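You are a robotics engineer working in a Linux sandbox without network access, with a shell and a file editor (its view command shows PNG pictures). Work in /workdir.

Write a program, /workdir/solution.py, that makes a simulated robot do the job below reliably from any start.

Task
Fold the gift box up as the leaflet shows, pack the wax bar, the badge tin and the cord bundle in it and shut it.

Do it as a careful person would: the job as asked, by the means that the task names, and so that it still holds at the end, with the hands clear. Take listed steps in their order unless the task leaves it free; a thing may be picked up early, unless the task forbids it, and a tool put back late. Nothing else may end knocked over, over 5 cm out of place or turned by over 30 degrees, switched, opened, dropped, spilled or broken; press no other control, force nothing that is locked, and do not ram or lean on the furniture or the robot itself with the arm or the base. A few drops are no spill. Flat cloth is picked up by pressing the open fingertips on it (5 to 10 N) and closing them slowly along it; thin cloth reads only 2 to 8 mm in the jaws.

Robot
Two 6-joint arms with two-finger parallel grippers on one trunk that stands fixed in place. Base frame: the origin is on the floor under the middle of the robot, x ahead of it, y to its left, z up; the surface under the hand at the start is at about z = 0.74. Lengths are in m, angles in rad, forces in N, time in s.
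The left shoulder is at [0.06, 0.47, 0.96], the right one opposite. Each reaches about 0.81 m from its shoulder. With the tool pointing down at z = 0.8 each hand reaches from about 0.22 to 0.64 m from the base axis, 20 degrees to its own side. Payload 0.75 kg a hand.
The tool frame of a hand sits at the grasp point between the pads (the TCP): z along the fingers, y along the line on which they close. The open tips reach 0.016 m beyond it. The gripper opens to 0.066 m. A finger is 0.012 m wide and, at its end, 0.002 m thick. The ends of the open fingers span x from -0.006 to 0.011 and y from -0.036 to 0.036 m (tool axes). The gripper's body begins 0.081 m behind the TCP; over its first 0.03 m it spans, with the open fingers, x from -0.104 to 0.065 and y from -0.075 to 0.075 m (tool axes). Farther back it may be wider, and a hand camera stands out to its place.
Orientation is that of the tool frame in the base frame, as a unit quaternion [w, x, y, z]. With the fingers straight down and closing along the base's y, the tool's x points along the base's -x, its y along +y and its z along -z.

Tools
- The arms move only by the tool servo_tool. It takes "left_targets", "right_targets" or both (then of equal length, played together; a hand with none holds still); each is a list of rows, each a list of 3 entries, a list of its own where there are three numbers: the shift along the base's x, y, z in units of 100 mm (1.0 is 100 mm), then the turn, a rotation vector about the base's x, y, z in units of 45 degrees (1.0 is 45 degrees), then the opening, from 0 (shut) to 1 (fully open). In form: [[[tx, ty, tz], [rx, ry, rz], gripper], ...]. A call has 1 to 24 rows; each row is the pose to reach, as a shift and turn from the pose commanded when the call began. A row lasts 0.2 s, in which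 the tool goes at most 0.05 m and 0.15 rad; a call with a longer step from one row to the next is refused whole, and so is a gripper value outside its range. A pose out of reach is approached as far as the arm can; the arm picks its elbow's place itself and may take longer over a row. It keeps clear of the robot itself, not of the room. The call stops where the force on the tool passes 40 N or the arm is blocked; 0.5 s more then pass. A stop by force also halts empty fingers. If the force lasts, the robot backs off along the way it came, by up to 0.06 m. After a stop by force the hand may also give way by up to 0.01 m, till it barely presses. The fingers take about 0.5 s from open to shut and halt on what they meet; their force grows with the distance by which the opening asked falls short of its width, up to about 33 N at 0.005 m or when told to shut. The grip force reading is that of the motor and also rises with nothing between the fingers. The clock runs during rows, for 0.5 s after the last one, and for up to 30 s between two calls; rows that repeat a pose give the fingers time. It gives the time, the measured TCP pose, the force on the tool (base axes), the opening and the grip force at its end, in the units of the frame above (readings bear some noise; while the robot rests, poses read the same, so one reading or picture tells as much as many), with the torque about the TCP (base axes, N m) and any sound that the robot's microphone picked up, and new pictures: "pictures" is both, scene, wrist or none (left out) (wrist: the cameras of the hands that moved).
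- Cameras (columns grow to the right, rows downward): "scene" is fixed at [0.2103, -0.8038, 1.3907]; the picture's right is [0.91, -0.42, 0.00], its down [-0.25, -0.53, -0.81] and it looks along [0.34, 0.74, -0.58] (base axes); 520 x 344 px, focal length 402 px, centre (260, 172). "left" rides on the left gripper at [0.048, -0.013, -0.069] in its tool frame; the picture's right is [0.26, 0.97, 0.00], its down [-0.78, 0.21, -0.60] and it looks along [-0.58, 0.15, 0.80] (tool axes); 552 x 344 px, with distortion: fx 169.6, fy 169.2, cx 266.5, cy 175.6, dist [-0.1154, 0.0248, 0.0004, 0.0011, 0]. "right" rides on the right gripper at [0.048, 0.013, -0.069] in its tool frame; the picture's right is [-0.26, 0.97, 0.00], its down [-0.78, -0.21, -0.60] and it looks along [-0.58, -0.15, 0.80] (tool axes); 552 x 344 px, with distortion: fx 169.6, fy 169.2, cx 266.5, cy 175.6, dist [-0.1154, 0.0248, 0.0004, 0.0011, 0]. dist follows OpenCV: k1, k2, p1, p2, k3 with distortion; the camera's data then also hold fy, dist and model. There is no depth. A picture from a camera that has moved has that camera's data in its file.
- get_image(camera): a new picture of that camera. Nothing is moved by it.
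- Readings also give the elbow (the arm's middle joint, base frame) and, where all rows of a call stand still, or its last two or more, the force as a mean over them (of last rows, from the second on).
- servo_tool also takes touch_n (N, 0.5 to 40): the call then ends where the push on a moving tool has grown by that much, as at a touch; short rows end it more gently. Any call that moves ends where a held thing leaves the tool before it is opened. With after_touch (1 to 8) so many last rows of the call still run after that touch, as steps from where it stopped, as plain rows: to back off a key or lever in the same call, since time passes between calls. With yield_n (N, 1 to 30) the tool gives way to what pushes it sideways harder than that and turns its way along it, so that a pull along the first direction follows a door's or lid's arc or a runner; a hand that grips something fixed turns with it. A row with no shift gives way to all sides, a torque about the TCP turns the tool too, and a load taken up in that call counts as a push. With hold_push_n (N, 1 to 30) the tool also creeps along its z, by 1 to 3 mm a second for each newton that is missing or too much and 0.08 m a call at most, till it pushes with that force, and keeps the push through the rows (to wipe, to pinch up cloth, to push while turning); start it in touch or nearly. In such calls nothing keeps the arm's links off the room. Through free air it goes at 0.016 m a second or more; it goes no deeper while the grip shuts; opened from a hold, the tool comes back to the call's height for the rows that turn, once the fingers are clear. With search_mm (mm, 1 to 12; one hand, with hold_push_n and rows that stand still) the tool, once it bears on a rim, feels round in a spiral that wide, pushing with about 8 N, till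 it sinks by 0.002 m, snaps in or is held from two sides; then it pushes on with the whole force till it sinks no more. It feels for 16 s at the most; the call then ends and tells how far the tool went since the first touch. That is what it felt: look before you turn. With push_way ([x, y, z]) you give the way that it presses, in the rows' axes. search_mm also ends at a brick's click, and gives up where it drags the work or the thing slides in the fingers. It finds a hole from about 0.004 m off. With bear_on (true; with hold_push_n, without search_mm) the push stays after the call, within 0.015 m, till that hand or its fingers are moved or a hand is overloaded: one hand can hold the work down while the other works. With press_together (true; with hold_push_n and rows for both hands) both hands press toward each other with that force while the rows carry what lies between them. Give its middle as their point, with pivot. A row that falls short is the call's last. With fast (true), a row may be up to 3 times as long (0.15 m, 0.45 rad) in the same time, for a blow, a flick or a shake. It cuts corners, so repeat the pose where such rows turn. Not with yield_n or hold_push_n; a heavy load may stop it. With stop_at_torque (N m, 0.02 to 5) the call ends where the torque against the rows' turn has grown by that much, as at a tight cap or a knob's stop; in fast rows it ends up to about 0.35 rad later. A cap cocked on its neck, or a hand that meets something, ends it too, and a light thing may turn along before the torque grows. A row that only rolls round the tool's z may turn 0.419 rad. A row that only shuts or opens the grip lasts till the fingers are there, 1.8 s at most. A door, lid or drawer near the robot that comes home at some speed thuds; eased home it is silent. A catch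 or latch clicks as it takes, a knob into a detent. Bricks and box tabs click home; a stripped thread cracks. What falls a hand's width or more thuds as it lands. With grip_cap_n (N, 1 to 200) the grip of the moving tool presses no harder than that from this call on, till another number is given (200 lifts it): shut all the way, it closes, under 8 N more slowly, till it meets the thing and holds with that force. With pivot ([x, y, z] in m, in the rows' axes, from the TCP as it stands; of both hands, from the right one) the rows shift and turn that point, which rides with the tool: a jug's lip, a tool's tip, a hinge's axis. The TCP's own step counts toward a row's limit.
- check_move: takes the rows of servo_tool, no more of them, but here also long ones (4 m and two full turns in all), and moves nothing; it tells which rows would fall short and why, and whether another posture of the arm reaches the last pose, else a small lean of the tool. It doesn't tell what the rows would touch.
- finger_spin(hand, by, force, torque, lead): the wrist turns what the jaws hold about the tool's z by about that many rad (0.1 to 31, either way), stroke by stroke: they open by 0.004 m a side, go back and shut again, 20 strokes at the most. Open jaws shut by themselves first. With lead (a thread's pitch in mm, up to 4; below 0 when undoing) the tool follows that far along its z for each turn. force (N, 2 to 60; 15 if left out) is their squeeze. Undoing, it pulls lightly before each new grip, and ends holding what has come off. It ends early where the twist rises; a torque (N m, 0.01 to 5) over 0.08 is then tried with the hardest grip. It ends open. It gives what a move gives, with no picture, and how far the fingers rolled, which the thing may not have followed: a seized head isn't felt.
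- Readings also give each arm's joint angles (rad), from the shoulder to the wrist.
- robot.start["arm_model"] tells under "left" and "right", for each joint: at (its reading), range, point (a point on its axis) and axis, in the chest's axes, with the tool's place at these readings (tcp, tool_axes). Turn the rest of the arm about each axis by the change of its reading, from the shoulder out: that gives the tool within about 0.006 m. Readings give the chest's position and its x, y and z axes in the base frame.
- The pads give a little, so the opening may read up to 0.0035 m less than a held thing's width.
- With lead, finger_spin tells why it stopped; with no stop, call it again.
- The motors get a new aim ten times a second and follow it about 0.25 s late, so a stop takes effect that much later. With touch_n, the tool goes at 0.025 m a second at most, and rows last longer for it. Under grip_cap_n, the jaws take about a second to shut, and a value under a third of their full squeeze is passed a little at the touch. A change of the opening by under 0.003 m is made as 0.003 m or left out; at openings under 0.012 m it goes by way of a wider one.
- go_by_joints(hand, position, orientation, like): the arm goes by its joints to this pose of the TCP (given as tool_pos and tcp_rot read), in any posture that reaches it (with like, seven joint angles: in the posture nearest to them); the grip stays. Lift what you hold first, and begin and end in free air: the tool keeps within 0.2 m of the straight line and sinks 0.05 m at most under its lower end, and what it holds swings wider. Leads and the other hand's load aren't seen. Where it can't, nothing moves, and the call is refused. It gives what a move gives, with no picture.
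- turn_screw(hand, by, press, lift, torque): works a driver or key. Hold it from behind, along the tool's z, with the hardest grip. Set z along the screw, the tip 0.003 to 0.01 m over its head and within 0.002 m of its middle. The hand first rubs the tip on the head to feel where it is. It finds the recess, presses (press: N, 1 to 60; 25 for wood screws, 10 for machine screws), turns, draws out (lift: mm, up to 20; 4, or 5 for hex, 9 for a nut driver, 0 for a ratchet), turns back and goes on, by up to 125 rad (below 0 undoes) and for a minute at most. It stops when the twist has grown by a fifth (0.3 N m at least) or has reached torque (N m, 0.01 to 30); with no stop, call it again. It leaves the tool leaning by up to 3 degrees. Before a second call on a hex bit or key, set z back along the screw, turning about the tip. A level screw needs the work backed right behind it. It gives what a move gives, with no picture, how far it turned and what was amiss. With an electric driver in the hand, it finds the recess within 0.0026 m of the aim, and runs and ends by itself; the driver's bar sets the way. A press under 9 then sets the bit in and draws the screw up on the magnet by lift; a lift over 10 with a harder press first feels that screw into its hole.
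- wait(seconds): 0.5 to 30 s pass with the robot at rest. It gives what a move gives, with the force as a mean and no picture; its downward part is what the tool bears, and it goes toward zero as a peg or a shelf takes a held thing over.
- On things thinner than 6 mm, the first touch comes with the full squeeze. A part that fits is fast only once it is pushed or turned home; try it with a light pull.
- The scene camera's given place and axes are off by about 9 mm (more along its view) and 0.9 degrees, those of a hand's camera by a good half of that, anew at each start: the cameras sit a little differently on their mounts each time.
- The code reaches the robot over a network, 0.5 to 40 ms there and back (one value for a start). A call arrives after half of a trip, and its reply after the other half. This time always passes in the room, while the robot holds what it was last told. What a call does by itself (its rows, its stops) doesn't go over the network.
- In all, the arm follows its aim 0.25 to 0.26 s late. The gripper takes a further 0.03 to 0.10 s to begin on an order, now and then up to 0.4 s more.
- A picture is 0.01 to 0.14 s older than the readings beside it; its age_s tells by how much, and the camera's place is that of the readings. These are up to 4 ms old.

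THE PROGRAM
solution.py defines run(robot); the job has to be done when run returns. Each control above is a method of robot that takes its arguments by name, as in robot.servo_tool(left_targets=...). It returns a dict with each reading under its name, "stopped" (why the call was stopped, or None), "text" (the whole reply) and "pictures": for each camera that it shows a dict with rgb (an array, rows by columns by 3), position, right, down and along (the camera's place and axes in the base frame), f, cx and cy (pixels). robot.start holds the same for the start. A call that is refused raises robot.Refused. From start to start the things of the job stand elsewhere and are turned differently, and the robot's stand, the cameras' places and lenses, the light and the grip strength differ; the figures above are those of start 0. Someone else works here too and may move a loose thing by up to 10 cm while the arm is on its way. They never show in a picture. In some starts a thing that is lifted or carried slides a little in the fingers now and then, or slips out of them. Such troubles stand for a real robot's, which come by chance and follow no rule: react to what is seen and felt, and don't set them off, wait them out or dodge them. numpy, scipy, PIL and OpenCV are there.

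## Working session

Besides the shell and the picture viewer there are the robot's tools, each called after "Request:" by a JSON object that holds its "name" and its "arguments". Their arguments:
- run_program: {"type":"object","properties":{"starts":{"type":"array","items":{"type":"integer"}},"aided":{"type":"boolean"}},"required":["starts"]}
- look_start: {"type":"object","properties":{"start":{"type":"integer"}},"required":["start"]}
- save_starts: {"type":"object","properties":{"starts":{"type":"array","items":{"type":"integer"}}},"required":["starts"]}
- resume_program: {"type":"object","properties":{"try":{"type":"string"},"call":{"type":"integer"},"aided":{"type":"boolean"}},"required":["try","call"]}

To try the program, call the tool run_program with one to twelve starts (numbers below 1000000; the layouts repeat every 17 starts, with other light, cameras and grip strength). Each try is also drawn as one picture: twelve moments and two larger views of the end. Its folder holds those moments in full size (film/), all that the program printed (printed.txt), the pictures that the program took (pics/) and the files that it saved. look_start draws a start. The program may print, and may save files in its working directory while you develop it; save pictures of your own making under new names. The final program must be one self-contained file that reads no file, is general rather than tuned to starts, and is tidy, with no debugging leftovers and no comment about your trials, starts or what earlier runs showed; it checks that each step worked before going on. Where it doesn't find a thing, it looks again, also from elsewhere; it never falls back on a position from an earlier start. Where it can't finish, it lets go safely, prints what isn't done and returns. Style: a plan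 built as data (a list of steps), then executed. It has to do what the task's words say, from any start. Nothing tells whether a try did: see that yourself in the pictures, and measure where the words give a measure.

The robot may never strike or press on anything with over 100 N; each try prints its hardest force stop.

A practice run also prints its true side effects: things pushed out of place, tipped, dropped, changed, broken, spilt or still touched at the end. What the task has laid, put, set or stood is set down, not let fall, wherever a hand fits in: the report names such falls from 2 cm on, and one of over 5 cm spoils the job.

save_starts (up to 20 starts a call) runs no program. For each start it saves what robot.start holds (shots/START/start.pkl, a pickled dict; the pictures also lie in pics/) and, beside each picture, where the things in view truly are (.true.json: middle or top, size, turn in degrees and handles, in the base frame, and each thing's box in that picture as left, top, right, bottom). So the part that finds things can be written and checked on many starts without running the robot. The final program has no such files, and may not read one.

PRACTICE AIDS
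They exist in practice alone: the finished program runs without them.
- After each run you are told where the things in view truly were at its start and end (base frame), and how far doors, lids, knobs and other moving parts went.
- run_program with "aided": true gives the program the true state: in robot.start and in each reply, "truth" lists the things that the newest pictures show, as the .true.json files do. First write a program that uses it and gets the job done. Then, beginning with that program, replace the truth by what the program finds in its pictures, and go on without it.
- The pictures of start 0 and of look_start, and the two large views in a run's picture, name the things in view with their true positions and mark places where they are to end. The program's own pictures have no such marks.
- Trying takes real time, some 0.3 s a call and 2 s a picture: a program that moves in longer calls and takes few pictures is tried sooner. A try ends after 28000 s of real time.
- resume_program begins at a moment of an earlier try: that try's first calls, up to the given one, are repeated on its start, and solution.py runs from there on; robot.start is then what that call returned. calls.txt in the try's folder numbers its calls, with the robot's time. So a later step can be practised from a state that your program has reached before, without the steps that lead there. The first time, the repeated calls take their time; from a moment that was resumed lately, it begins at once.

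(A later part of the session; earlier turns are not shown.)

```bash
cd /workdir; cat src/h_job.py
```

```text
    def hold_down(self, arm, y, force):
        """Set a hand's open fingertips on the blank's middle line, its camera toward the tray, and bear on them."""
        def on_card(height):
            return self.box @ grip_pose((0, y, CARD + height), np.sign(-y) * -X)
        if not arm.push.any():
            arm.travel(on_card(70), OPEN, 90)
            self.look(arm)
            arm.follow(Stop(on_card(25)), Stop(on_card(6)))
            arm.press(on_card(0), force)

    def turn_ear(self, arm, ear, bend):
        """Pinch an ear from above and swing it inward, long enough for its crease to set."""
        sx, sy = np.sign(PANELS[ear].point[:2])

        def pinch(roll, angle, height=0, out=0):
            hinge = vec(sx * HALF_W, sy * EAR_Y, 0)
            tip = hinge + rot(Z, sx * sy * angle) @ (sx * out, sy * np.interp(bend, (143, 155), (36, 43)), 30 + height)
            return self.box @ grip_pose(tip, rot(Z, sx * sy * max(angle, -5)) @ X, 0, roll)
        self.shapes = any_of(ear, (-20, 15, 50, 85))
        rest = self.angles[ear]
        roll = self.easiest(arm, (0, 180), lambda r: [pinch(r, a) for a in np.linspace(rest, bend, 9)])
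        arm.travel(pinch(roll, rest, 50), 40, 80)
        self.doubt(ear)
        self.look(arm)
        before, rest = self.box, self.angles[ear]
        arm.follow(Stop(pinch(roll, rest, 30, 5)), Stop(pinch(roll, rest, 0, 3)), speed=12)
        rest = max(rest, -5)
        arm.follow(Stop(pinch(roll, rest), 20), Stop(opening=0), Stop(), Stop(), speed=8, grip_cap_n=200)
        held = 0.5 < arm.opening < 9
        if held:
            arm.follow(*(Stop(pinch(roll, a)) for a in np.linspace(rest, bend, 9)[1:]), turn=3.2)
            arm.wait(10)
            held = 0.5 < arm.opening < 9
            arm.follow(*(Stop(pinch(roll, a)) for a in np.linspace(bend, set_of(bend), 4)[1:]))
        arm.follow(Stop(opening=26), Stop(), Stop(raised(arm.aim, 55)))
        self.estimate.expect_box(before, 4, 3)
        if held:
            self.estimate.expect_crease(ear, set_of(bend), 5)
        self.look(arm, 'both')
        if held:
            slip = sx * sy * wrap(yaw_of(self.box) - yaw_of(before))
            self.estimate.expect_crease(ear, min(self.angles[ear], set_of(bend - slip)), 3)

    def tuck_ears(self, end, bend):
        """Swing both ears of the back or the front inward while the other hand holds the blank."""
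        arm, holder, spot = (self.right, self.left, -160) if end == 'back' else (self.left, self.right, 210)
        ears = (end + ' ear+', end + ' ear-')
        self.bring_box(MIDDLE)
        self.park(arm)
        self.hold_down(holder, spot, 16)
        for ear in ears * 2:
            if self.angles[ear] < set_of(bend) - 13:
                self.turn_ear(arm, ear, bend)
        holder.lift_off()
        if any(self.angles[ear] < 68 for ear in ears):
            raise Trouble(f'the {end} ears do not stay in')

    # ------------------------------------------------------------ the front wall

    @property
    def front(self):
        """The front wall's angle, and how far the rim and the inner wall are curled over together."""
        return self.angles['front'], self.angles['rim'] + self.angles['inner']

    def inner_flap(self):
        return self.easiest(self.left, [Flap('inner', roll) for roll in (0, 180)],
                            lambda flap: [self.box @ flap.pinch(24, angle) for angle in (130, 90, 45)])

    def start_front(self):
        """Lift the inner wall's edge off the table, while the ears still leave room for the hand."""
        arm = self.left
        self.make_way(arm)
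        flap = self.inner_flap()
        for _ in range(5):
            self.look_at_flap(arm, flap)
            if sum(self.front) > 11:
                return
            reached = self.pry(arm, flap, 0, (11, 19, 27, 35, 42))
            self.estimate.expect_box(self.box, 6, 2)
            self.estimate.expect(front_shape(0, 2 * set_of(reached / 2)))
        raise Trouble('the inner wall does not come up')

    def pull_up(self, arm, flap):
        """Pinch the inner wall and pull the front wall upright with it, long enough for its crease to set."""
        def pinch(front, curl):
            return self.box @ grip_pose(inner_wall(front, curl, 48 - depth), Y, front + curl - 90, flap.roll)
        front, curl = self.front
        first = max(front + curl, 45)
        edge, along = inner_wall(front, curl, 48), vec(0, -cosd(first + 5), sind(first + 5))
        depth = min((edge[2] - 4) / along[2], 24)
        tip = edge - depth * along
        entry = [self.box @ grip_pose(point, Y, first - 90, flap.roll, -22) for point in
                 (edge + (0, -12, 35), (0, edge[1] - 8, tip[2]), tip)]
        arm.follow(Stop(entry[0], 44))
        arm.follow(*map(Stop, entry[1:]), speed=8)
        arm.follow(Stop(pinch(front, first - front), 14), Stop(opening=0), Stop(), Stop(), speed=4)
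        if 0.5 < arm.opening < 9:
            for a, b in ((front, max(front, 25)), (max(front, 25), 60), (60, 90)):
                arm.follow(*(Stop(pinch(angle, 45 - angle / 5), push=-5 * Z) for angle in np.linspace(a, b, 4)[1:]), turn=2.0)
            arm.wait(10)
            arm.follow(Stop(pinch(72, 22), push=NO_PUSH), Stop(pinch(55, 18)))
        arm.follow(Stop(opening=40), Stop(), Stop(raised(arm.aim, 50)))

    def raise_front(self):
        arm, flap = self.left, self.inner_flap()
        self.hold_down(self.right, 215, 20)
        self.shapes = [front_shape(front, 17) for front in (set_of(90), 25, 0)]
        for _ in range(4):
            if self.front[0] > 35:
                return
            self.look_at_flap(arm, flap)
            self.pull_up(arm, flap)
            self.recognise(arm)
        raise Trouble('the front wall does not stay up')

    def rolling(self, flap, curl):
        """One fingertip on the inner wall as it curls over, the other one outside the upright front wall."""
        radius = np.interp(curl, (30, 60, 100, 135, 158, 180), (21, 26, 33, 39, 42, 34))
        lean = np.interp(curl, (60, 100, 135, 158, 180), (45, 24, 6, -8, -2))
        tip = inner_wall(90, curl, radius, CARD / 2)
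        span = (tip[1] + HALF_D + CARD / 2 + (WALL - tip[2]) * max(-sind(lean), 0)) / cosd(lean)
        opening = min(span + np.interp(curl, (60, 100, 140), (40, 0, -3)), OPEN) if curl > 60 else OPEN
        push = [np.interp(curl, (30, 60, 90, 120, 150, 165, 180), part) for part in ((8, 5, 2, 5, 3, 0, 0), (-4, -7, -8, -7, -4, -2, 0))]
        return Stop(self.box @ grip_pose(tip, Y, -lean, flap.roll, opening / 2 + 1), opening, self.box[:3, 1:3] @ push)

    def roll_over(self, arm, flap):
        """Roll the inner wall over the ears with one fingertip, squeeze it against them and draw it down."""
        outside, near = (pose(p=-gap * self.box[:3, 1]) @ self.rolling(flap, 30).pose for gap in (95, 40))
        arm.travel(outside, OPEN, 110)
        arm.follow(Stop(near), self.rolling(flap, 30), speed=6)
        arm.follow(*(self.rolling(flap, curl) for curl in range(35, 156, 5)), speed=2.5)
        for _ in range(3):
            arm.follow(*(self.rolling(flap, curl) for curl in range(160, 181, 4)), speed=2.5, grip_cap_n=200)
            arm.follow(Stop(opening=0), Stop(), Stop(), Stop())
            if arm.opening < 11:
                break
            arm.follow(Stop(opening=self.rolling(flap, 155).opening), Stop(), self.rolling(flap, 155), speed=4)
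        arm.follow(Stop(push=-26 * Z), Stop(), Stop())
        arm.bear(24, 0)
        for squeeze in (24, 18, 14, 11, 8):  # as the squeeze eases, the tabs slide back over their slots
            if self.clicks < 2:
                arm.follow(Stop(), Stop(), Stop(), grip_cap_n=squeeze)
                arm.wait(2)
        arm.follow(Stop(push=NO_PUSH), Stop(opening=16), Stop(), Stop(opening=OPEN), Stop(), grip_cap_n=200)
        arm.follow(Stop(raised(arm.aim, 110)), speed=10)

    def press_rim(self, arm):
        """Bear on top of the double wall with the open fingertips, over the tabs."""
        def on_rim(roll, height):
            return self.box @ grip_pose((0, -76, 55 + height), X, 0, roll)
        roll = self.easiest(arm, (0, 180), lambda r: [on_rim(r, 50), on_rim(r, 0)])
        arm.travel(on_rim(roll, 45), OPEN, 100)
        self.look(arm)
        arm.approach(on_rim(roll, 25), on_rim(roll, 5), 2)
        arm.press(on_rim(roll, 0), 20)
        for force in (25, 31):
            if self.clicks < 2:
                arm.bear(force)
                arm.wait(5)
        arm.lift_off(70)

    @property
    def clicks(self):
        return self.left.clicks + self.right.clicks

    def latch_front(self):
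        """Roll the inner wall over and press it home till its tabs have clicked and the wall stands by itself."""
        arm, flap = self.left, self.inner_flap()
        self.hold_down(self.right, 215, 20)
        self.shapes = [{crease: (angle, 1) for crease, angle in LATCHED.items()}]
        self.shapes += [front_shape(set_of(90), curl) for curl in (110, 80, 50, 20)]
        for attempt in range(8):
            hooked = self.front[0] > 80
            if not hooked:
                self.left.clicks = self.right.clicks = 0
            elif self.clicks >= (2 if attempt < 2 else 1):
                self.estimate.lock(LATCHED)
                return self.right.lift_off()
            if hooked and attempt % 3:
                self.press_rim(arm)
            else:
                self.roll_over(arm, flap)
            self.recognise(arm)
        raise Trouble('the tabs do not click home')

    # ------------------------------------------------------------ the things to pack

    def spot(self, item, pictures, floor=TABLE_Z):
        """Note where the pictures show an item best; gives by how much its outline missed."""
        found = [item.locate(picture, self.estimate.camera(picture), floor) for picture in pictures]
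        found = [(miss + 3 * (picture.name == 'scene'), place) for picture, (place, miss) in zip(pictures, found)]
        miss, place = min(found, key=lambda fit: fit[0])
        if miss < 30:
            self.places[item.name] = place
        return miss

    def search_for(self, item):
        """Look for an item from high above the table, with one hand after the other."""
        for side, x, y in (('left', 420, 250), ('left', 420, 80), ('right', 420, -110), ('right', 420, -330)):
            arm = self.arms[side]
            self.make_way(arm)
            arm.travel(grip_pose((x, y, TABLE_Z + 190), Y), OPEN, 150)
            if self.spot(item, arm.pictures('both')) < 12:
                return
        raise Trouble(f'the {item.name} is not to be seen')

    def sight(self, arm, item):
        """Hover over an item till the hand's camera shows it whole; False if it lies out of this hand's reach."""
        for attempt in range(5):
            before = self.places[item.name]
            if distance(arm, before) > LEANING_REACH:
                return False
            arm.travel(stretched(arm, before[:3, 3] + (85 + 15 * attempt) * Z), OPEN, 85)
            miss = self.spot(item, arm.pictures('both' if attempt else 'wrist'))
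            if miss < 3 + attempt and np.linalg.norm((self.places[item.name] - before)[:3, 3]) < 40:
                return True
            if miss >= 30 and attempt:
                self.search_for(item)
                self.make_way(arm)
        raise Trouble(f'the {item.name} is not to be made out')

    def drag_item(self, arm, item, goal):
        """Slide an item with the shut fingertips pressed on its top."""
        start = self.places[item.name][:3, 3]
        path = [start + t * (vec(*goal, TABLE_Z) - start) for t in np.linspace(0, 1, 6)]
        arm.follow(Stop(stretched(arm, start + 50 * Z), 0), Stop(stretched(arm, start + 26 * Z)))
        arm.press(stretched(arm, start + 19 * Z), 9)
        arm.follow(*(Stop(stretched(arm, point + 19 * Z)) for point in path), speed=10, turn=2.5)
        arm.follow(Stop(arm.tool, push=NO_PUSH), Stop(raised(arm.tool, 60)))
        self.places[item.name] = flat_pose(*tip_of(arm.tool)[:2], yaw_of(self.places[item.name]))

    def draw_near(self, item):
        """Get an item under the left hand, within its reach from straight above."""
        for _ in range(7):
            place = self.places[item.name]
            far = distance(self.left, place) > max(distance(self.right, place), LEANING_REACH - 30)
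            arm = self.right if far else self.left
            self.make_way(arm)
            if not self.sight(arm, item):
                continue
            if arm is self.left and distance(arm, self.places[item.name]) < UPRIGHT_REACH:
                return
            self.drag_item(arm, item, nearer(self.places[item.name], far))
        raise Trouble(f'the {item.name} stays out of reach')

    def pick(self, item):
        """Take an item up with the left hand."""
        arm = self.left
        for _ in range(4):
            self.draw_near(item)
            grips = item.grips(self.places[item.name])
            grip = self.easiest(arm, grips, lambda tool: [raised(tool, 60), tool])
            arm.travel(raised(grip, 60), OPEN, 60)
            if self.spot(item, arm.pictures()) > 7:
                continue
            grips = item.grips(self.places[item.name])
            seen = min(grips, key=lambda tool: np.linalg.norm(rotvec(tool @ inv(grip))))
            if np.linalg.norm((seen - grip)[:3, 3]) > 25 or np.linalg.norm(rotvec(seen @ inv(grip))) > 30:
                continue
            arm.follow(Stop(raised(seen, 30)), Stop(seen), speed=9)
            if tip_of(arm.tool)[2] < tip_of(seen)[2] + 6:
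                arm.follow(Stop(opening=0), Stop(), grip_cap_n=20)
                if self.holds(item):
                    self.held = item
                    return
            arm.follow(Stop(opening=OPEN), Stop(), Stop(raised(arm.aim, 70)))
        raise Trouble(f'the {item.name} could not be taken up')

    def holds(self, item):
        return abs(self.left.opening + 1.5 - item.width) < 6 and self.left.grip > 6

    def set_down(self, item, place):
        """Carry the held item low over the table to a place, lower it and let go; False if it left the fingers."""
        arm = self.left
        grip = self.easiest(arm, item.grips(place, 180), lambda tool: [raised(tool, 60), tool])
        arm.travel(raised(grip, 30), None, 34)
        return self.lower(item, grip, 12)

    def lower(self, item, grip, slack):
        arm = self.left
        kept = self.holds(item)
        if kept:
            arm.follow(Stop(raised(grip, 6)), Stop(grip, push=-2 * Z), speed=8)
            self.places[item.name] = grip @ inv(ITEM_GRIP)
        arm.follow(Stop(opening=item.width + slack), Stop(), Stop(), Stop(raised(arm.aim, 70), push=NO_PUSH))
        self.held = None
        return kept

    def find_items(self):
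        for item in ITEMS:
            if self.spot(item, self.first) >= 12:
                self.search_for(item)

    def clear_away(self):
        """Move the items to the left, out of the way of the folding and within the left hand's reach."""
        for item in sorted(ITEMS, key=lambda item: distance(self.left, self.places[item.name])):
            others = [self.places[other.name] for other in ITEMS if other is not item]
            taken = [place[:2, 3] for place in others]
            taken += [nearer(place, False) for place in others if UPRIGHT_REACH < distance(self.left, place) < LEANING_REACH]
            slot = max(SLOTS, key=lambda xy: min(np.linalg.norm(np.subtract(taken, xy), axis=1).min(), 100))
            for _ in range(4):
                self.pick(item)
                if self.set_down(item, flat_pose(*slot, 90)):
                    break
            else:
                raise Trouble(f'the {item.name} keeps slipping')
```

```bash
cd /workdir; cat src/i_job.py src/z_plan.py; cat exp/devkit.py
```

```text
    def put_in(self, item):
        """Carry the held item to the tray, lift it over the wall and set it on its seat."""
        def grips():
            return item.grips(self.box @ flat_pose(*SEATS[item.name], CARD), 180)
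        arm = self.left
        grip = self.easiest(arm, grips(), lambda tool: [raised(tool, 60), tool])
        line = np.linspace(arm.aim[:3, 3], grip[:3, 3], 20)
        outside = line[PANELS['floor'].outside(apply(inv(self.box), line)[:, :2]) > 75]
        if len(outside):
            arm.travel(raised(pose(grip[:3, :3], outside[-1]), 30), None, 34)
        self.look(arm, 'both')
        grip = min(grips(), key=lambda tool: np.linalg.norm(rotvec(tool @ inv(grip))))
        if self.holds(item):
            arm.travel(raised(grip, 61), None, 68)
        self.lower(item, grip, 6)

    def lies_inside(self, item):
        arm = self.left
        arm.travel(raised(arm.aim, TABLE_Z + 115 - tip_of(arm.aim)[2]), OPEN)
        if self.spot(item, arm.pictures('both'), TABLE_Z + CARD) >= 30:
            self.search_for(item)
        return PANELS['floor'].outside(apply(inv(self.box), self.places[item.name][:3, 3])[:2]) < -15

    def pack(self, item):
        for _ in range(5):
            self.pick(item)
            self.put_in(item)
            if self.lies_inside(item):
                return self.packed.add(item.name)
        raise Trouble(f'the {item.name} keeps slipping')

    # ------------------------------------------------------------ the lid

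    def on_lid(self, tool, back, lid):
        """Where a pose on the flat lid gets to when the back wall and the lid are bent."""
        return self.box @ panel_poses({'back': back, 'lid': lid})['lid'] @ tool

    def together(self, pairs):
        """Move both hands at once through pairs of stops that lie close together, left and right."""
        targets = {}
        for arm, stops in zip((self.left, self.right), zip(*pairs)):
            targets.update(arm.targets([arm.rows([stop], np.inf, np.inf)[-1] for stop in stops]))
        reply = self.robot.servo_tool(**targets, pictures='none')
        if self.left.halted(reply) | self.right.halted(reply):
            raise Trouble('the arms halted')

    def hold_tray(self):
        """Bear on the wax bar with the left hand, leaning away from the lid."""
        def on_bar(height):
            return self.box @ grip_pose((*SEATS[BAR.name][:2], CARD + 19 + height), -Y, 25, 90)
        arm = self.left
        if not arm.push.any():
            self.make_way(arm)
            arm.travel(on_bar(60), 44, 85)
            self.look(arm)
            arm.follow(Stop(on_bar(30)), Stop(on_bar(6)))
            arm.press(on_bar(0), 13)

    def lift_lid(self):
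        """Pinch a wing and lift the lid with it, long enough for the creases to keep it off the table."""
        def run(grip):
            return [self.on_lid(grip, angle, angle) for angle in np.linspace(0, 33, 7)]
        arm = self.right
        grip = self.easiest(arm, [grip_pose((s * WING_X, 222, 22), Y, 35, roll) for s in (1, -1) for roll in (90, -90)], run)
        arm.travel(raised(run(grip)[0], 50), 40, 80)
        self.look(arm)
        arm.follow(Stop(raised(run(grip)[0], 30)), Stop(run(grip)[0]), speed=12)
        arm.follow(Stop(opening=0), Stop(), Stop(), grip_cap_n=200)
        if 0.5 < arm.opening < 9:
            arm.follow(*map(Stop, run(grip)[1:]), speed=10, turn=3)
            arm.wait(8)
            arm.follow(*map(Stop, run(grip)[:1:-1]), speed=14, turn=4)
        arm.follow(Stop(opening=40), Stop(), Stop(raised(arm.aim, 60)))
        self.shapes = [lid_shape(angle, angle, self.angles['flap'], 2.5) for angle in (11, 0)]
        self.recognise(arm)

    def behind_lid(self, total):
        """The open fingertips against the lid's outer face, with the back wall and the lid bent by so much in all."""
        lid = np.interp(total, (0, 78, 129, 180), (0, 39, 39, 90))
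        spot = pose(p=(0, LID_Y + np.interp(total, (55, 100), (130, 95)), -4))
        lean = np.interp(total, (90, 170), (45, 28))
        return grip_pose(self.on_lid(spot, total - lid, lid)[:3, 3], self.box[:3, 1], lean, -90)

    def astride(self, lid, flap, off=0.0):
        """The left fingers astride the lid's front corner: the lower tip so far off the flap, the upper over the lid."""
        spot = apply(panel_poses({'back': 90, 'lid': lid, 'flap': flap})['flap'], (0, FLAP_Y + 24, -off))
        opening = np.interp(flap, (80, 92, 105), (42, 35, 29))
        return Stop(self.box @ grip_pose(spot, -Y, 50, 0, opening / 2), opening)

    def atop(self, lid, lean, opening):
        """The left hand's upper fingertip on the lid, near its front edge."""
        spot = apply(panel_poses({'back': 90, 'lid': lid})['lid'], (0, FLAP_Y - 20, 0))
        return Stop(self.box @ grip_pose(spot, -Y, lean, 0, -opening / 2), opening)

    def swing_lid(self):
        """Swing the lid over the tray with the right hand; the left leaves the tray just in time."""
        arm = self.right
        start = self.behind_lid(7)
        back = pose(p=50 * self.box[:3, 1]) @ start
        arm.travel(raised(back, 50), OPEN, 130)
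        arm.follow(Stop(back), Stop(start), speed=12)
        arm.follow(*(Stop(self.behind_lid(total)) for total in range(10, 116, 5)), speed=10)
        arm.wait(6)
        self.left.lift_off(50)
        self.left.follow(Stop(pose(p=-90 * self.box[:3, 1]) @ self.left.aim))
        arm.follow(*(Stop(self.behind_lid(total)) for total in (125, 135, 145, 156)), speed=5)

    def tuck_flap(self):
        """The left hand takes the lid over by its flap and bends that in, while the right backs the box."""
        def behind_box(off):
            return self.box @ grip_pose((0, HALF_D + 5 + off, 39), Y, 45, -90)

        def squeeze(lid, flap, force):
            stop = self.astride(lid, flap)
            way = unit(apply(self.box, (0, HALF_D, WALL)) - tip_of(stop.pose))
            return stop._replace(push=force * way - 1.5 * Z), Stop(behind_box(0), push=-force * self.box[:3, 1])
        left, right = self.left, self.right
        left.travel(pose(p=-50 * self.box[:3, 1]) @ self.astride(62, 62).pose, 42, 90)
        self.estimate.expect(lid_shape(90, 62, self.angles['flap'], 3.5))
        self.estimate.expect_box(self.box, 5, 1)
        self.look(left, 'both')
        lid, rest = self.angles['lid'], self.angles['flap']
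        if self.angles['back'] < 80:
            raise Trouble('the wings do not go in')
        left.follow(self.astride(lid, rest, 14), self.astride(lid, rest), squeeze(lid + 2, rest + 5, 2)[0], speed=6)
        right.follow(Stop(raised(right.aim, 20)), Stop(raised(behind_box(25), 60)), speed=14)
        self.estimate.expect(lid_shape(89, lid + 2, rest + 5, 2))
        self.glance(right)
        right.follow(Stop(behind_box(15)), Stop(behind_box(1)), speed=10)
        self.together([squeeze(*state) for state in np.linspace((lid + 2, rest + 5, 2), (lid + 4, 112, 8), 24)])
        if (left.lag - right.lag) @ self.box[:3, 1] > 6:
            raise Trouble('the flap does not give')
        self.together([squeeze(angle, 112, 8) for angle in np.linspace(lid + 4, 79, 16)])
        self.together([squeeze(79, 112 - 7 * t, 8 - 5 * t) for t in np.linspace(0, 1, 5)])
        left.follow(*(self.atop(79, 50 - 30 * t, 29 + 21 * t)._replace(push=-3 * Z) for t in np.linspace(0, 1, 5)), turn=2.5)

    def press_lid(self):
        """Press the lid home, long enough for its creases to set."""
        left, right = self.left, self.right
        left.follow(*(self.atop(lid, 20, 50) for lid in (82, 86, 89)), speed=3)
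        if left.lag[2] > -3:
            left.follow(self.atop(90, 20, 50)._replace(push=-9 * Z), speed=3)
            left.wait(12)
        right.follow(Stop(pose(p=40 * self.box[:3, 1]) @ right.aim, push=NO_PUSH))
        left.follow(Stop(push=NO_PUSH), Stop(raised(left.aim, 10)), speed=3)
        left.follow(Stop(raised(left.aim, 130)), speed=12)

    def shut(self):
        """Shut the lid and see, with both hands off, that it stays shut."""
        for _ in range(5):
            total = self.angles['back'] + self.angles['lid']
            if total > 174 and self.angles['flap'] > 70:
                return
            if total < 14:
                self.bring_box(SHUTTING)
            if total < 115:
                self.hold_tray()
            if total < 14:
                self.lift_lid()
                continue
            flap = self.angles['flap']
            self.shapes = [lid_shape(89, 91, 88, 2), lid_shape(86, 82, 35, 4), lid_shape(86, 58, 40, 7),
                           lid_shape(87, 60, flap, 7), lid_shape(51, 45, flap, 7), lid_shape(30, 30, flap, 7)]
            self.swing_lid()
            self.tuck_flap()
            self.press_lid()
            self.park(self.right)
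            self.left.wait(10)
            self.recognise(self.left)
        raise Trouble('the lid does not stay shut')

    # ------------------------------------------------------------ when a step goes wrong

    def let_go(self, arm):
        """Set down what a hand carries, ease its push and its grip, and lift it clear."""
        arm.wait(0.5)
        arm.give_up_aim()
        if arm is self.left and self.held:
            self.held = None
            arm.follow(Stop(raised(arm.aim, min(TABLE_Z + 7 - tip_of(arm.aim)[2], 0)), 0), speed=8)
        arm.follow(Stop(opening=np.clip(arm.opening + 10, 24, OPEN)), Stop(), Stop(), grip_cap_n=200)
        height = tip_of(arm.aim)[2] - TABLE_Z
        if height < 160:
            clear = raised(arm.aim, max(75 - height, 15))
            arm.follow(Stop(clear), Stop(pose(p=60 * unit(shoulder_of(arm.side) - tip_of(clear))) @ clear), speed=12)

    def retire(self):
        """Take both hands away."""
        for action in (self.let_go, self.park, self.park):
            for arm in self.arms.values():
                with suppress(Trouble, self.robot.Refused):
                    action(arm)

    def carry_out(self, step):
        """Do a step; where it goes wrong, let go, look again and try once more."""
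        self.shapes = [{}]
        for attempt in range(5):
            try:
                if attempt and self.near:
                    self.right.travel(grip_pose((*np.clip(self.box[:2, 3], (330, -450), (430, -120)), TABLE_Z + 230), Y), OPEN, 230)
                    self.recognise(self.right)
                step.action(self, *step.arguments)
                return True
            except (Trouble, self.robot.Refused) as trouble:
                print(f'{step.what}: {trouble}')
                self.retire()
        return False


# ---------------------------------------------------------------- the plan

Step = namedtuple('Step', 'what action arguments', defaults=((),))

PLAN = [
    Step('find the box', Job.find_box),
    Step('find the things to pack', Job.find_items),
    Step('stand the sides up', Job.fold_sides),
    Step('move the things aside', Job.clear_away),
    Step('turn the back ears in', Job.tuck_ears, ('back', 143)),
    Step('lift the edge of the inner wall', Job.start_front),
    Step('turn the front ears in', Job.tuck_ears, ('front', 155)),
    Step('stand the front wall up', Job.raise_front),
    Step('roll the inner wall over till its tabs click', Job.latch_front),
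    Step('stand the wings of the lid up', Job.fold_wings),
    Step('stand the flap of the lid up', Job.fold, ('flap', 55, 120, (180,))),
    Step('bring the box to the things', Job.bring_box, (PACKING,)),
    Step('pack the wax bar', Job.pack, (BAR,)),
    Step('pack the badge tin', Job.pack, (TIN,)),
    Step('pack the cord bundle', Job.pack, (CORD,)),
    Step('shut the lid', Job.shut),
]


def run(robot):
    job = Job(robot)
    for i, step in enumerate(PLAN):
        if not job.carry_out(step):
            print('Not done: ' + '; '.join(step.what for step in PLAN[i:]))
            return
    job.retire()
    print('The box is folded, packed and shut.')
import pickle,signal,sys,copy,traceback,time
np.set_printoptions(precision=1,suppress=True,linewidth=220)
def _too_long(*a): raise TimeoutError('watchdog')
SH={'back wall':'back','right back ear':'back ear+','left back ear':'back ear-','lid':'lid','right side':'side+','left side':'side-','right lid wing':'wing+','left lid wing':'wing-','front wall':'front','right front ear':'front ear+','left front ear':'front ear-','wall top':'rim','inner wall':'inner','lid flap':'flap'}
AB=lambda n: n.replace('front ear','fe').replace('back ear','be').replace('side','s').replace('wing','w')
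class Spy:
    def __init__(s,r,n=0): s.r=r; s.start=r.start; s.n=n; s.ang={}; s.T={}; s.Bt=None; s.t=0; s.last={}; s.note(r.start); s.Refused=getattr(r,'Refused',Exception)
    def note(s,r):
        s.last=r; s.t=r.get('t',s.t); T={t['name']:t for t in r.get('truth',[])}; s.T.update(T)
        s.ang.update({SH[n[9:]]:t['now'] for n,t in T.items() if n[9:] in SH})
        if 'gift box' in T: b=T['gift box']; s.Bt=flat_pose(b['centre'][0]*1e3,b['centre'][1]*1e3,b['yaw']); s.tilt=b['tilt']; s.bz=b['centre'][2]*1e3-741.5
    def __getattr__(s,k):
        f=getattr(s.r,k)
        def g(**a):
            s.n+=1
            if s.n>3000: raise TimeoutError('too many calls')
            r=f(**a); s.note(r); return r
        return g
D=type('D',(),{})(); D.log=[]; D.verbose=1; D.fine=.9; D.shown={}; D.depth=0
def _truth():
    sp=D.spy
    if sp.Bt is None: return ''
    ch={n:a for n,a in sp.ang.items() if abs(a-D.shown.get(n,0))>D.fine}; D.shown.update(ch)
    return f"| {sp.Bt[0,3]:.0f},{sp.Bt[1,3]:.0f},{yaw_of(sp.Bt):.0f}"+(f" tilt{sp.tilt} z{sp.bz:.0f}" if sp.tilt or abs(sp.bz)>1.2 else '')+' '+' '.join(f"{AB(n)}={a:.{1 if D.fine<.5 else 0}f}" for n,a in ch.items())
def _caller():
    f=sys._getframe(2); names=[]
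    while f and not isinstance(f.f_locals.get('self',f.f_locals.get('j')),Job):
        names.append(f.f_code.co_name); f=f.f_back
    return (f"{f.f_code.co_name}." if f else '')+(names[-1] if names else '')
def _show(arm,tag):
    B=inv(arm.estimate.box); T=B@arm.tool; w=arm.opening; r=D.spy.last
    extra=[l[:90] for l in r.get('text','').split('\n') if l and not l.startswith(('t:','left_','right_','chest','truth','right joints','left joints','stops so far'))]
    e=apply(B,tip_of(arm.tool))-apply(B,tip_of(arm.aim)); F=B[:3,:3]@arm.force
    print(f"#{D.spy.n} {D.spy.t:.0f}s {tag} {arm.side[0]} [{' '.join('%.0f'%v for v in tip_of(T))}] L{np.degrees(np.arccos(min(1,-T[2,2]))):.0f} e[{' '.join('%.1f'%v for v in e)}] F[{' '.join('%.0f'%v for v in F)}]{(' M[%.1f %.1f]'%tuple((B[:3,:3]@arm.moment)[:2])) if D.fine<.3 else ''} w{w:.1f}/{arm.grip:.0f}",_truth(),*extra)
_send,_wait,_update=Arm.send,Arm.wait,Estimate.update
def send(self,*a,**k):
    tag=_caller(); D.depth+=1
    try: r=_send(self,*a,**k)
    except Trouble: D.depth==1 and _show(self,tag+' HALT'); raise
    finally: D.depth-=1
    if k.get('pictures','none')=='none' and not D.depth: _show(self,tag)
    return r
def wait(self,seconds): _wait(self,seconds); _show(self,'wait')
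def update(self,p,strict):
    if strict<10: return _update(self,p,strict)
    x0,P0=self.x.copy(),self.P.copy(); f=self.fit(p); keep=self.fit; self.fit=lambda p: f
    try: ok=_update(self,p,strict)
    finally: del self.fit
    _keep(p,x0,P0,self)
    ang=' '.join(f"{AB(n)}={a:.0f}({D.spy.ang.get(n,0):.0f})" for n,a in self.angles.items() if abs(a-x0[34+CREASES.index(n)])>1 or abs(a-D.spy.ang.get(n,a))>3)
    err='' if D.spy.Bt is None else wrap(self.x[:3]-(*D.spy.Bt[:2,3],yaw_of(D.spy.Bt)))
    print(f"#{D.spy.n} look {p.name[0]} {f[2]:.0f}/{f[3]:.0f}/{f[4]:.0f}{'' if ok>0 else ' REJECTED' if ok else ' blind'} moved{wrap(self.x[:3]-x0[:3])} err{err} {ang}")
    return ok
def _keep(p,x0,P0,est):
    name=f'my_{D.spy.n:03d}_{p.name}.png'
    if not D.dry: cv2.imwrite(name,p.rgb[...,::-1])
    D.log.append(dict(n=D.spy.n,file=name,name=p.name,joints=p.joints,data={k:v for k,v in p._data.items() if k!='rgb'},x0=x0,P0=P0,x=est.x.copy(),P=est.P.copy(),mounts=est.mounts,ang=dict(D.spy.ang),Bt=D.spy.Bt,T=copy.deepcopy(D.spy.T)))
_pic=Picture.__init__
def pic_init(self,name,data,joints=None): _pic(self,name,data,joints); self._data=data
Arm.send,Arm.wait,Estimate.update,Picture.__init__=send,wait,update,pic_init
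_refind=Job.refind
def refind(self,pictures,*a):
    x0,P0=self.estimate.x.copy(),self.estimate.P.copy(); ok=_refind(self,pictures,*a); e=self.estimate
    for p in pictures: _keep(p,x0,P0,e)
    ang=' '.join(f"{AB(n)}={a:.0f}({D.spy.ang.get(n,0):.0f})" for n,a in e.angles.items() if abs(a-x0[34+CREASES.index(n)])>1 or abs(a-D.spy.ang.get(n,a))>3)
    err='' if D.spy.Bt is None else wrap(e.x[:3]-(*D.spy.Bt[:2,3],yaw_of(D.spy.Bt)))
    print(f"#{D.spy.n} refind {'ok' if ok else 'FAIL'} moved{wrap(e.x[:3]-x0[:3])} err{err} {ang}")
    return ok
Job.refind=refind
_spot=Job.spot
def spot(self,item,pictures,*a):
    m=_spot(self,item,pictures,*a); t=D.spy.T.get(item.name); P=self.places.get(item.name)
    if pictures is not getattr(self,'first',None):
        for p in pictures: _keep(p,self.estimate.x.copy(),self.estimate.P.copy(),self.estimate)
    print(f"#{D.spy.n} spot {item.name[:3]} miss {m:.1f}",'' if P is None else f"at {P[0,3]:.0f},{P[1,3]:.0f},{wrap(yaw_of(P),180):.0f}",'' if not t else f"true {t['centre'][0]*1e3:.0f},{t['centre'][1]*1e3:.0f},{wrap(t['yaw'],180):.0f} z{t['centre'][2]*1e3:.0f} tilt{t['tilt']}")
    return m
Job.spot=spot
def snap(job,arm,which='both'):
    for p in arm.pictures(which): _keep(p,job.estimate.x.copy(),job.estimate.P.copy(),job.estimate)
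    print(f'#{D.spy.n} snap',_truth())
def freeze(job):
    def flat(o):
        if isinstance(o,Arm): return ('ARM',o.side)
        if isinstance(o,dict): return {k:flat(v) for k,v in o.items()}
        if hasattr(o,'__dict__') and type(o).__name__ in globals(): return ('OBJ',type(o).__name__,flat(o.__dict__))
        if isinstance(o,list): return [flat(v) for v in o]
        return o
    return pickle.dumps(dict(job=flat({k:v for k,v in job.__dict__.items() if k not in('robot','arms','estimate','first')}),est=job.estimate.__dict__,
        arms={s:{k:v for k,v in a.__dict__.items() if k not in('robot','estimate','partner')} for s,a in job.arms.items()},n=D.spy.n,ang=D.spy.ang))
def thaw(state,robot):
    d=pickle.loads(state); job=Job.__new__(Job); job.robot=D.spy=Spy(robot,d['n']); D.spy.ang={**d['ang'],**D.spy.ang}; D.shown=dict(D.spy.ang)
    job.estimate=Estimate.__new__(Estimate); job.estimate.__dict__=d['est']; job.arms={}
    for s,v in d['arms'].items():
        a=job.arms[s]=Arm.__new__(Arm); a.__dict__=v; a.robot=job.robot; a.estimate=job.estimate
    job.arms['left'].partner=job.arms['right']; job.arms['right'].partner=job.arms['left']
    def un(o):
        if isinstance(o,tuple) and o and isinstance(o[0],str) and o[0]=='ARM': return job.arms[o[1]]
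        if isinstance(o,tuple) and o and isinstance(o[0],str) and o[0]=='OBJ': x=globals()[o[1]].__new__(globals()[o[1]]); x.__dict__=un(o[2]); return x
        if isinstance(o,dict): return {k:un(v) for k,v in o.items()}
        if isinstance(o,list): return [un(v) for v in o]
        return o
    job.__dict__.update(un(d['job'])); return job
def dev_run(robot,steps,real=3600):
    """steps: list of (name, function of the job)"""
    signal.signal(signal.SIGALRM,_too_long); signal.alarm(real); signal.signal(signal.SIGVTALRM,_too_long); signal.setitimer(signal.ITIMER_VIRTUAL,900)
    import io,builtins; D.out=io.StringIO(); keep=sys.stdout
    if type(robot).__name__!='Fake': sys.stdout=D.out
    D.dry=type(robot).__name__=='Fake'; states={}; t0=time.time()
    if STATE: job=thaw(STATE,robot); steps=steps[[n for n,_ in steps].index(FROM):]
    else: D.spy=Spy(robot); job=Job(D.spy)
    if D.dry: robot.attach(job)
    try:
        for name,f in steps:
            states[name]=(D.spy.n,freeze(job)); print(f'== {name} at call {D.spy.n}'); f(job)
        states['END']=(D.spy.n,freeze(job))
    except Exception as e: print('FAILED',repr(e)[:150],[(f.name,f.lineno) for f in traceback.extract_tb(e.__traceback__)][1:])
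    finally:
        signal.alarm(0)
        if not D.dry: pickle.dump(D.log,open('log.pkl','wb')); pickle.dump(states,open('states.pkl','wb'))
        print('END call',D.spy.n,f'real {time.time()-t0:.0f}s',' '.join(f"{AB(n)}={a:.0f}" for n,a in D.spy.ang.items()))
        sys.stdout=keep
        if not D.dry: open('log.txt','w').write(D.out.getvalue()); print(''.join(D.out.getvalue().splitlines(True)[-2:]))
def chain(j,arm):
    if D.dry: return
    T=inv(j.box)@arm.tool; tips=[apply(T,TIP+s*arm.opening/2*Y) for s in (1,-1)]; tips.sort(key=lambda p:p[1]); P=panel_poses(D.spy.ang)
    a=apply(inv(P['inner']),tips[1]); b=apply(inv(P['front']),tips[0])
    print(f"   inner r {-a[1]-INNER_Y:.0f} off {-a[2]:.1f}  outer r {-b[1]-HALF_D:.0f} off {-b[2]:.1f}  front {D.spy.ang['front']:.0f} curl {D.spy.ang['rim']+D.spy.ang['inner']:.0f}")
```

```bash
cd /workdir; cat src/f_arm.py src/b_box.py
```

```text
# ---------------------------------------------------------------- moving an arm

OPEN, MOST_ROWS = 65.9, 24
NO_PUSH = np.zeros(3)
Stop = namedtuple('Stop', 'pose opening push', defaults=(None, None, None))  # None: stays as it is


class Trouble(Exception):
    """A step did not go as it should."""


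def grip_pose(point, toward, lean=0.0, roll=0.0, ahead=0.0):
    """The tool with its fingertips at a point and its body leaning `toward` a level direction.

    With roll 0 or 180 the jaws close along that direction, and the point lies so far `ahead` of their middle.
    """
    toward = unit(vec(toward[0], toward[1], 0))
    tilt = rot(np.cross(Z, toward), lean)
    R = tilt @ rot(Z, roll) @ np.array([np.cross(Z, toward), toward, -Z]).T
    return pose(R, vec(*point) - ahead * tilt @ toward - R @ TIP)


def tip_of(tool):
    return apply(tool, TIP)


def raised(tool, height):
    return pose(p=height * Z) @ tool


def ease(side, poses):
    """How far (degrees) a run of tool poses stays from the joints' limits and from a stretched elbow or wrist."""
    qs = [joints_for(side, tool) for tool in poses]
    if any(q is None for q in qs) or np.abs(np.diff(qs, axis=0)).max(initial=0) > 180:
        return -90.0
    wrists = np.array([q[4] * vec(cosd(q[3]), sind(q[3])) for q in qs + qs[-1:]])
    wrist = np.linalg.norm(np.linspace(wrists[:-1], wrists[1:], 8), axis=2).min()
    return min(wrist - 8, *(min(joint_margin(q), q[2] - 38) for q in qs))


class Arm:
    """Moves one hand to true poses: allows for the joints' reading errors, sag and friction."""

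    def __init__(self, robot, side):
        self.robot, self.side = robot, side
        self.estimate, self.partner, self.clicks = None, None, 0
        self.read(robot.start)
        self.aim_joints, self.aim_opening = self.joints, self.opening
        self.push, self.trim, self.heading = NO_PUSH, np.zeros(6), np.zeros(6)
        self.friction = 0.75 * FRICTION
        self.sent, self.exact = None, False

    def read(self, reply):
        q = np.degrees(np.delete(reply[self.side + '_joint angles'], 2))
        finer = joints_for(self.side, pose(tool_at(self.side, q)[:3, :3], 1000 * vec(*reply[self.side + '_tool_pos'])), q)
        self.joints = q if finer is None or np.abs(finer - q).max() > 0.5 else finer
        self.opening = 1000 * reply[self.side + '_gripper_width']
        self.grip = reply[self.side + '_grip_force']
        self.force, self.moment = vec(*reply[self.side + '_ft_force']), vec(*reply[self.side + '_moment'])
        self.clicks += ''.join(re.findall('heard:.*', reply['text'])).count('click')

    @property
    def offsets(self):
        return self.estimate.offsets(self.side)

    @property
    def tool(self):
        return tool_at(self.side, self.joints + self.offsets)

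    @property
    def aim(self):
        return tool_at(self.side, self.aim_joints + self.offsets)

    @property
    def lag(self):
        """How far the fingertips stay behind their aim."""
        return tip_of(self.aim) - tip_of(self.tool)

    def command(self, q, push=NO_PUSH):
        """The pose to command so that the joints come to rest at these angles, pushing so hard."""
        return tool_at(self.side, q + self.trim - give(self.side, q, push) + self.friction * self.heading)

    def synchronise(self):
        """Give the arm a command that is known exactly, where it stands."""
        command = self.command(self.aim_joints)
        x, y, z, w = Rotation.from_matrix(command[:3, :3]).as_quat()
        self.read(self.robot.go_by_joints(hand=self.side, position=list(command[:3, 3] / 1000), orientation=[w, x, y, z]))
        self.sent, self.exact = command, True

    def targets(self, rows):
        """The servo's rows for rows of (joints, opening, push), which become the arm's aim."""
        targets, start = [], self.sent
        for q, opening, push in rows:
            self.heading = np.clip(self.heading + (q - self.aim_joints) / 0.15, -1, 1)
            self.aim_joints, self.aim_opening, self.push = q, opening, push
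            command = self.command(q, push)
            shift, turn = apart(command, self.sent)
            self.sent = blend(self.sent, command, 1 / max(shift / 48, turn / 8.3, 1), NOUGHT)
            shift, turn = (self.sent - start)[:3, 3], rotvec(self.sent @ inv(start))
            targets.append([list(shift / 100), list(turn / 45), float(np.clip(opening / OPEN, 0, 1))])
        return {self.side + '_targets': targets}

    def halted(self, reply):
        """Take in a reply; where the call did not run to its end, the aim becomes what the arm got to."""
        self.read(reply)
        if not reply['stopped'] and not re.search('out of reach|fell short|falls short', reply['text']):
            return False
        self.give_up_aim()
        self.sent, self.exact = self.command(self.joints), False
        return True

    def give_up_aim(self):
        self.aim_joints, self.aim_opening, self.push, self.heading = self.joints, self.opening, NO_PUSH, np.zeros(6)

    def bear_again(self, reply):
        """A stop of the other arm leaves this one resting without force: give it back its push."""
        aim = Stop(self.aim, self.aim_opening, self.push)
        self.halted(reply)
        if aim.push.any():
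            self.follow(aim)

    def send(self, rows, pictures='none', **options):
        """Play rows, call after call; they go on where something leaves the fingers, as the caller checks its grip."""
        for _ in range(len(rows) // MOST_ROWS + 6):
            batch, rows = rows[:MOST_ROWS], rows[MOST_ROWS:]
            reply = self.robot.servo_tool(**self.targets(batch), pictures=pictures, **options)
            if self.halted(reply):
                if reply['stopped']:
                    self.partner.bear_again(reply)
                if 'held thing left' not in reply['text']:
                    break
                row = re.search(r'stopped in row (\d+)', reply['text'])
                rows = batch[min(int(row.group(1)), len(batch)) - 1 if row else -1:] + rows
            if not rows:
                return reply
        raise Trouble(f"the {self.side} arm halted: {reply['stopped'] or 'out of reach'}")

    def rows(self, stops, speed, turn):
        rows, q = [], self.aim_joints + self.offsets
        last = Stop(self.aim, self.aim_opening, self.push)
        for stop in stops:
            stop = Stop(*(old if new is None else new for old, new in zip(last, stop)))
            count = int(max(np.linalg.norm(tip_of(stop.pose) - tip_of(last.pose)) / speed,
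                            np.linalg.norm(rotvec(stop.pose @ inv(last.pose))) / turn,
                            np.linalg.norm(stop.push - last.push) / 10)) + 1
            for t in np.arange(1, count + 1) / count:
                q = joints_for(self.side, blend(last.pose, stop.pose, t, TIP), q)
                if joint_margin(q) < -2:
                    raise Trouble(f'a pose is out of the {self.side} arm\'s reach')
                rows.append((q - self.offsets, (1 - t) * last.opening + t * stop.opening, (1 - t) * last.push + t * stop.push))
            last = stop
        return rows

    def follow(self, *stops, speed=25.0, turn=5.5, **options):
        """Go through the stops; speed (mm) and turn (degrees) are for each fifth of a second."""
        return self.send(self.rows(stops, speed, turn), **options)

    def travel(self, target, opening=None, height=90.0):
        """Go to a pose with the fingertips at least so high over the table on the way."""
        def up(tool):
            lift = max(TABLE_Z + height - tip_of(tool)[2], 0)
            inward = unit((shoulder_of(self.side) - tip_of(tool)) * (1, 1, 0))
            for step in range(0, int(lift), 5):
                high = pose(p=lift * Z + step * inward) @ tool
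                q = joints_for(self.side, high)
                if q is not None and q[2] > 28:
                    return high
            return raised(tool, lift)

        start, end = up(self.aim), up(target)
        if tip_of(start)[2] > tip_of(self.aim)[2] + 1:
            self.follow(Stop(start, push=NO_PUSH))
        if not self.exact:
            self.synchronise()
        q0, q1 = self.aim_joints + self.offsets, joints_for(self.side, end)
        if joint_margin(q1) < -2:
            raise Trouble(f'a pose is out of the {self.side} arm\'s reach')
        stops, count = [], int(np.abs(q1 - q0).max() / 12) + 1
        for t in np.arange(1, count + 1) / count:
            tool = tool_at(self.side, q0 + t * (q1 - q0))
            level = raised(tool, (1 - t) * tip_of(start)[2] + t * tip_of(end)[2] - tip_of(tool)[2])
            stops.append(Stop(level if joint_margin(joints_for(self.side, level, q0 + t * (q1 - q0))) > 0 else tool, opening))
        self.follow(*stops, Stop(target), speed=32, turn=6.2)
        if np.linalg.norm(self.lag) > 6:
            self.synchronise()
        else:
            self.learn()

    def learn(self):
        """In free air: put what the joints lag behind down to friction and to sag."""
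        lag = np.clip(self.aim_joints - self.joints, -0.6, 0.6)
        self.friction = np.clip(self.friction + 0.3 * lag * self.heading, 0.2 * FRICTION, 1.5 * FRICTION)
        self.trim = 0.7 * self.trim + 0.3 * lag

    def approach(self, above, target, within=1.2):
        """Come down to a pose in free air; what the joints miss it by is allowed for in another run-up."""
        for _ in range(4):
            self.follow(Stop(above, push=NO_PUSH), Stop(target), speed=10)
            if np.linalg.norm(self.lag) < within:
                return
            self.trim = np.clip(self.trim + 0.8 * (self.aim_joints - self.joints), -1.2, 1.2)

    def bear(self, force, least=0.5):
        """Bring the downward push of the resting fingertips to so many newtons, or at least to a share of that."""
        for _ in range(4):
            missing = force - self.force[2]
            if abs(missing) < 3:
                return
            self.follow(Stop(push=self.push - 0.8 * np.clip(missing, -10, 10) * Z))
        if least and self.force[2] < least * force:
            raise Trouble(f'the {self.side} hand found nothing to press on')

    def press(self, target, force):
        self.follow(Stop(target), Stop(push=-force * Z), speed=4)
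        self.bear(force)

    def lift_off(self, height=80):
        self.follow(Stop(push=NO_PUSH), Stop(raised(self.aim, height)))

    def wait(self, seconds):
        self.read(self.robot.wait(seconds=seconds))

    def pictures(self, which='wrist'):
        reply = self.follow(Stop(), pictures=which)
        return [Picture(name, data, self.joints) for name, data in reply['pictures'].items()]
# ---------------------------------------------------------------- the box
# Box frame: origin on the table under the middle of the floor, y toward the lid.

CARD = 3.0
HALF_W, HALF_D, WALL = 76.5, 81.5, 51.0
EAR_Y, TOP_Y, INNER_Y, LID_Y, FLAP_Y, WING_X = 78.2, 132.6, 139.3, 132.4, 285.0, 72.0


def band(x0, y0, x1, y1):
    return [(-x0, y0), (x0, y0), (x1, y1), (-x1, y1)]


def make_panels():
    """name: (parent, point on the crease, way from the crease into the panel, outline)."""
    panels = {
        'floor': (None, None, None, band(HALF_W, -HALF_D, HALF_W, HALF_D)),
        'front': ('floor', (0, -HALF_D), (0, -1), band(HALF_W, -HALF_D, HALF_W, -TOP_Y)),
        'rim': ('front', (0, -TOP_Y), (0, -1), band(73.5, -TOP_Y, 73.5, -INNER_Y)),
        'inner': ('rim', (0, -INNER_Y), (0, -1), band(73.0, -INNER_Y, 70.5, -187.5)),
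        'back': ('floor', (0, HALF_D), (0, 1), band(HALF_W, HALF_D, HALF_W, LID_Y)),
        'lid': ('back', (0, LID_Y), (0, 1), band(WING_X, LID_Y, WING_X, FLAP_Y)),
        'flap': ('lid', (0, FLAP_Y), (0, 1), band(67.0, FLAP_Y, 55.5, 328.0)),
    }
    wing = [(WING_X, 138), (82, 141), (92, 148), (104, 163), (115, 186), (115, 262), (WING_X, 279)]
    for s, tag in ((1, '+'), (-1, '-')):
        def mirror(outline, sy=1):
            return [(s * x, sy * y) for x, y in outline]
        side = [(HALF_W, -EAR_Y), (127.5, -EAR_Y), (127.5, EAR_Y), (HALF_W, EAR_Y)]
        panels['side' + tag] = ('floor', (s * HALF_W, 0), (s, 0), mirror(side))
        for sy, name, end in ((-1, 'front ear', 138.0), (1, 'back ear', 136.0)):
            ear = [(79.5, EAR_Y), (125.5, EAR_Y), (125.5, end - 20), (116.5, end), (79.5, end)]
            panels[name + tag] = ('side' + tag, (s * 102.5, sy * EAR_Y), (0, sy), mirror(ear, sy))
        panels['wing' + tag] = ('lid', (s * WING_X, 209), (s, 0), mirror(wing))
        tab = [(25, -187.5), (58, -187.5), (56, -190.5), (27, -190.5)]
        panels['tab' + tag] = ('inner', (s * 41.5, -187.5), (0, -1), mirror(tab))
    return panels


class Panel:
    """A convex piece of the flat blank and the crease that it hangs on."""

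    def __init__(self, parent, point, way, outline):
        self.parent = parent
        corners = np.array(outline, float)
        ahead = np.roll(corners, -1, 0)
        if np.sum(corners[:, 0] * ahead[:, 1] - corners[:, 1] * ahead[:, 0]) < 0:
            corners = corners[::-1]
        self.corners = corners
        self.edges = np.roll(corners, -1, 0) - corners
        self.normals = unit(self.edges[:, ::-1] * (1, -1))
        self.offsets = np.sum(self.normals * corners, 1)
        if parent:
            self.point = vec(*point, CARD / 2)
            self.way = vec(*way, 0)
            self.axis = np.cross(self.way, Z)

    def outside(self, xy):
        """How far flat points lie outside the outline (negative inside)."""
        return np.max(xy @ self.normals.T - self.offsets, -1)


PANELS = {name: Panel(*data) for name, data in make_panels().items()}


def panel_poses(angles):
    """For each panel, the move from its place in the flat blank to its folded place."""
    poses = {}
    for name, panel in PANELS.items():
        if panel.parent is None:
            poses[name] = np.eye(4)
        elif angles.get(name):
            poses[name] = poses[panel.parent] @ turn_about(panel.point, panel.axis, angles[name])
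        else:
            poses[name] = poses[panel.parent]
    return poses


def hangs_on(name, crease):
    return name is not None and (name == crease or hangs_on(PANELS[name].parent, crease))


def edge_points(step=5.0):
    """Points along the cuts and creases of the flat blank: panel index, place, outward normal, is a crease."""
    rows = []
    for i, (name, panel) in enumerate(PANELS.items()):
        children = [p for p in PANELS.values() if p.parent == name]
        for corner, edge, normal in zip(panel.corners, panel.edges, panel.normals):
            count = int(np.linalg.norm(edge) / step)
            for t in (np.arange(count) + 0.5) / max(count, 1):
                point = corner + t * edge
                beyond = point + 0.5 * normal
                if panel.parent is None or PANELS[panel.parent].outside(beyond) > 0:
                    creased = any(child.outside(beyond) <= 0 for child in children)
                    rows.append((i, (*point, CARD / 2), (*normal, 0), creased))
    return [np.array(column) for column in zip(*rows)]


CREASES = [name for name in PANELS if name != 'floor' and not name.startswith('tab')]
EDGE_PANEL, EDGE_POINT, EDGE_NORMAL, EDGE_CREASED = edge_points()
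EDGE_MOVES = np.array([[hangs_on(name, crease) for crease in CREASES] for name in PANELS])[EDGE_PANEL]


def card_points(angles, inset=0.0):
    """The edge points of the folded box, so far in from the edges."""
    poses = np.array(list(panel_poses(angles).values()))[EDGE_PANEL]
    return np.einsum('nij,nj->ni', poses[:, :3, :3], EDGE_POINT - inset * EDGE_NORMAL) + poses[:, :3, 3]


def first_hit(poses, eye, points):
    """Share of the way from the eye to each point at which the ray first meets card."""
    nearest = np.full(len(points), np.inf)
    for name, panel in PANELS.items():
        back = inv(poses[name])
        start = apply(back, eye)
        ray = apply(back, points) - start
        t = (CARD / 2 - start[2]) / np.where(abs(ray[:, 2]) < 1e-6, 1e-6, ray[:, 2])
        hit = (t > 0) & (panel.outside(start[:2] + t[:, None] * ray[:, :2]) < 0)
        nearest = np.where(hit, np.minimum(nearest, t), nearest)
    return nearest
```

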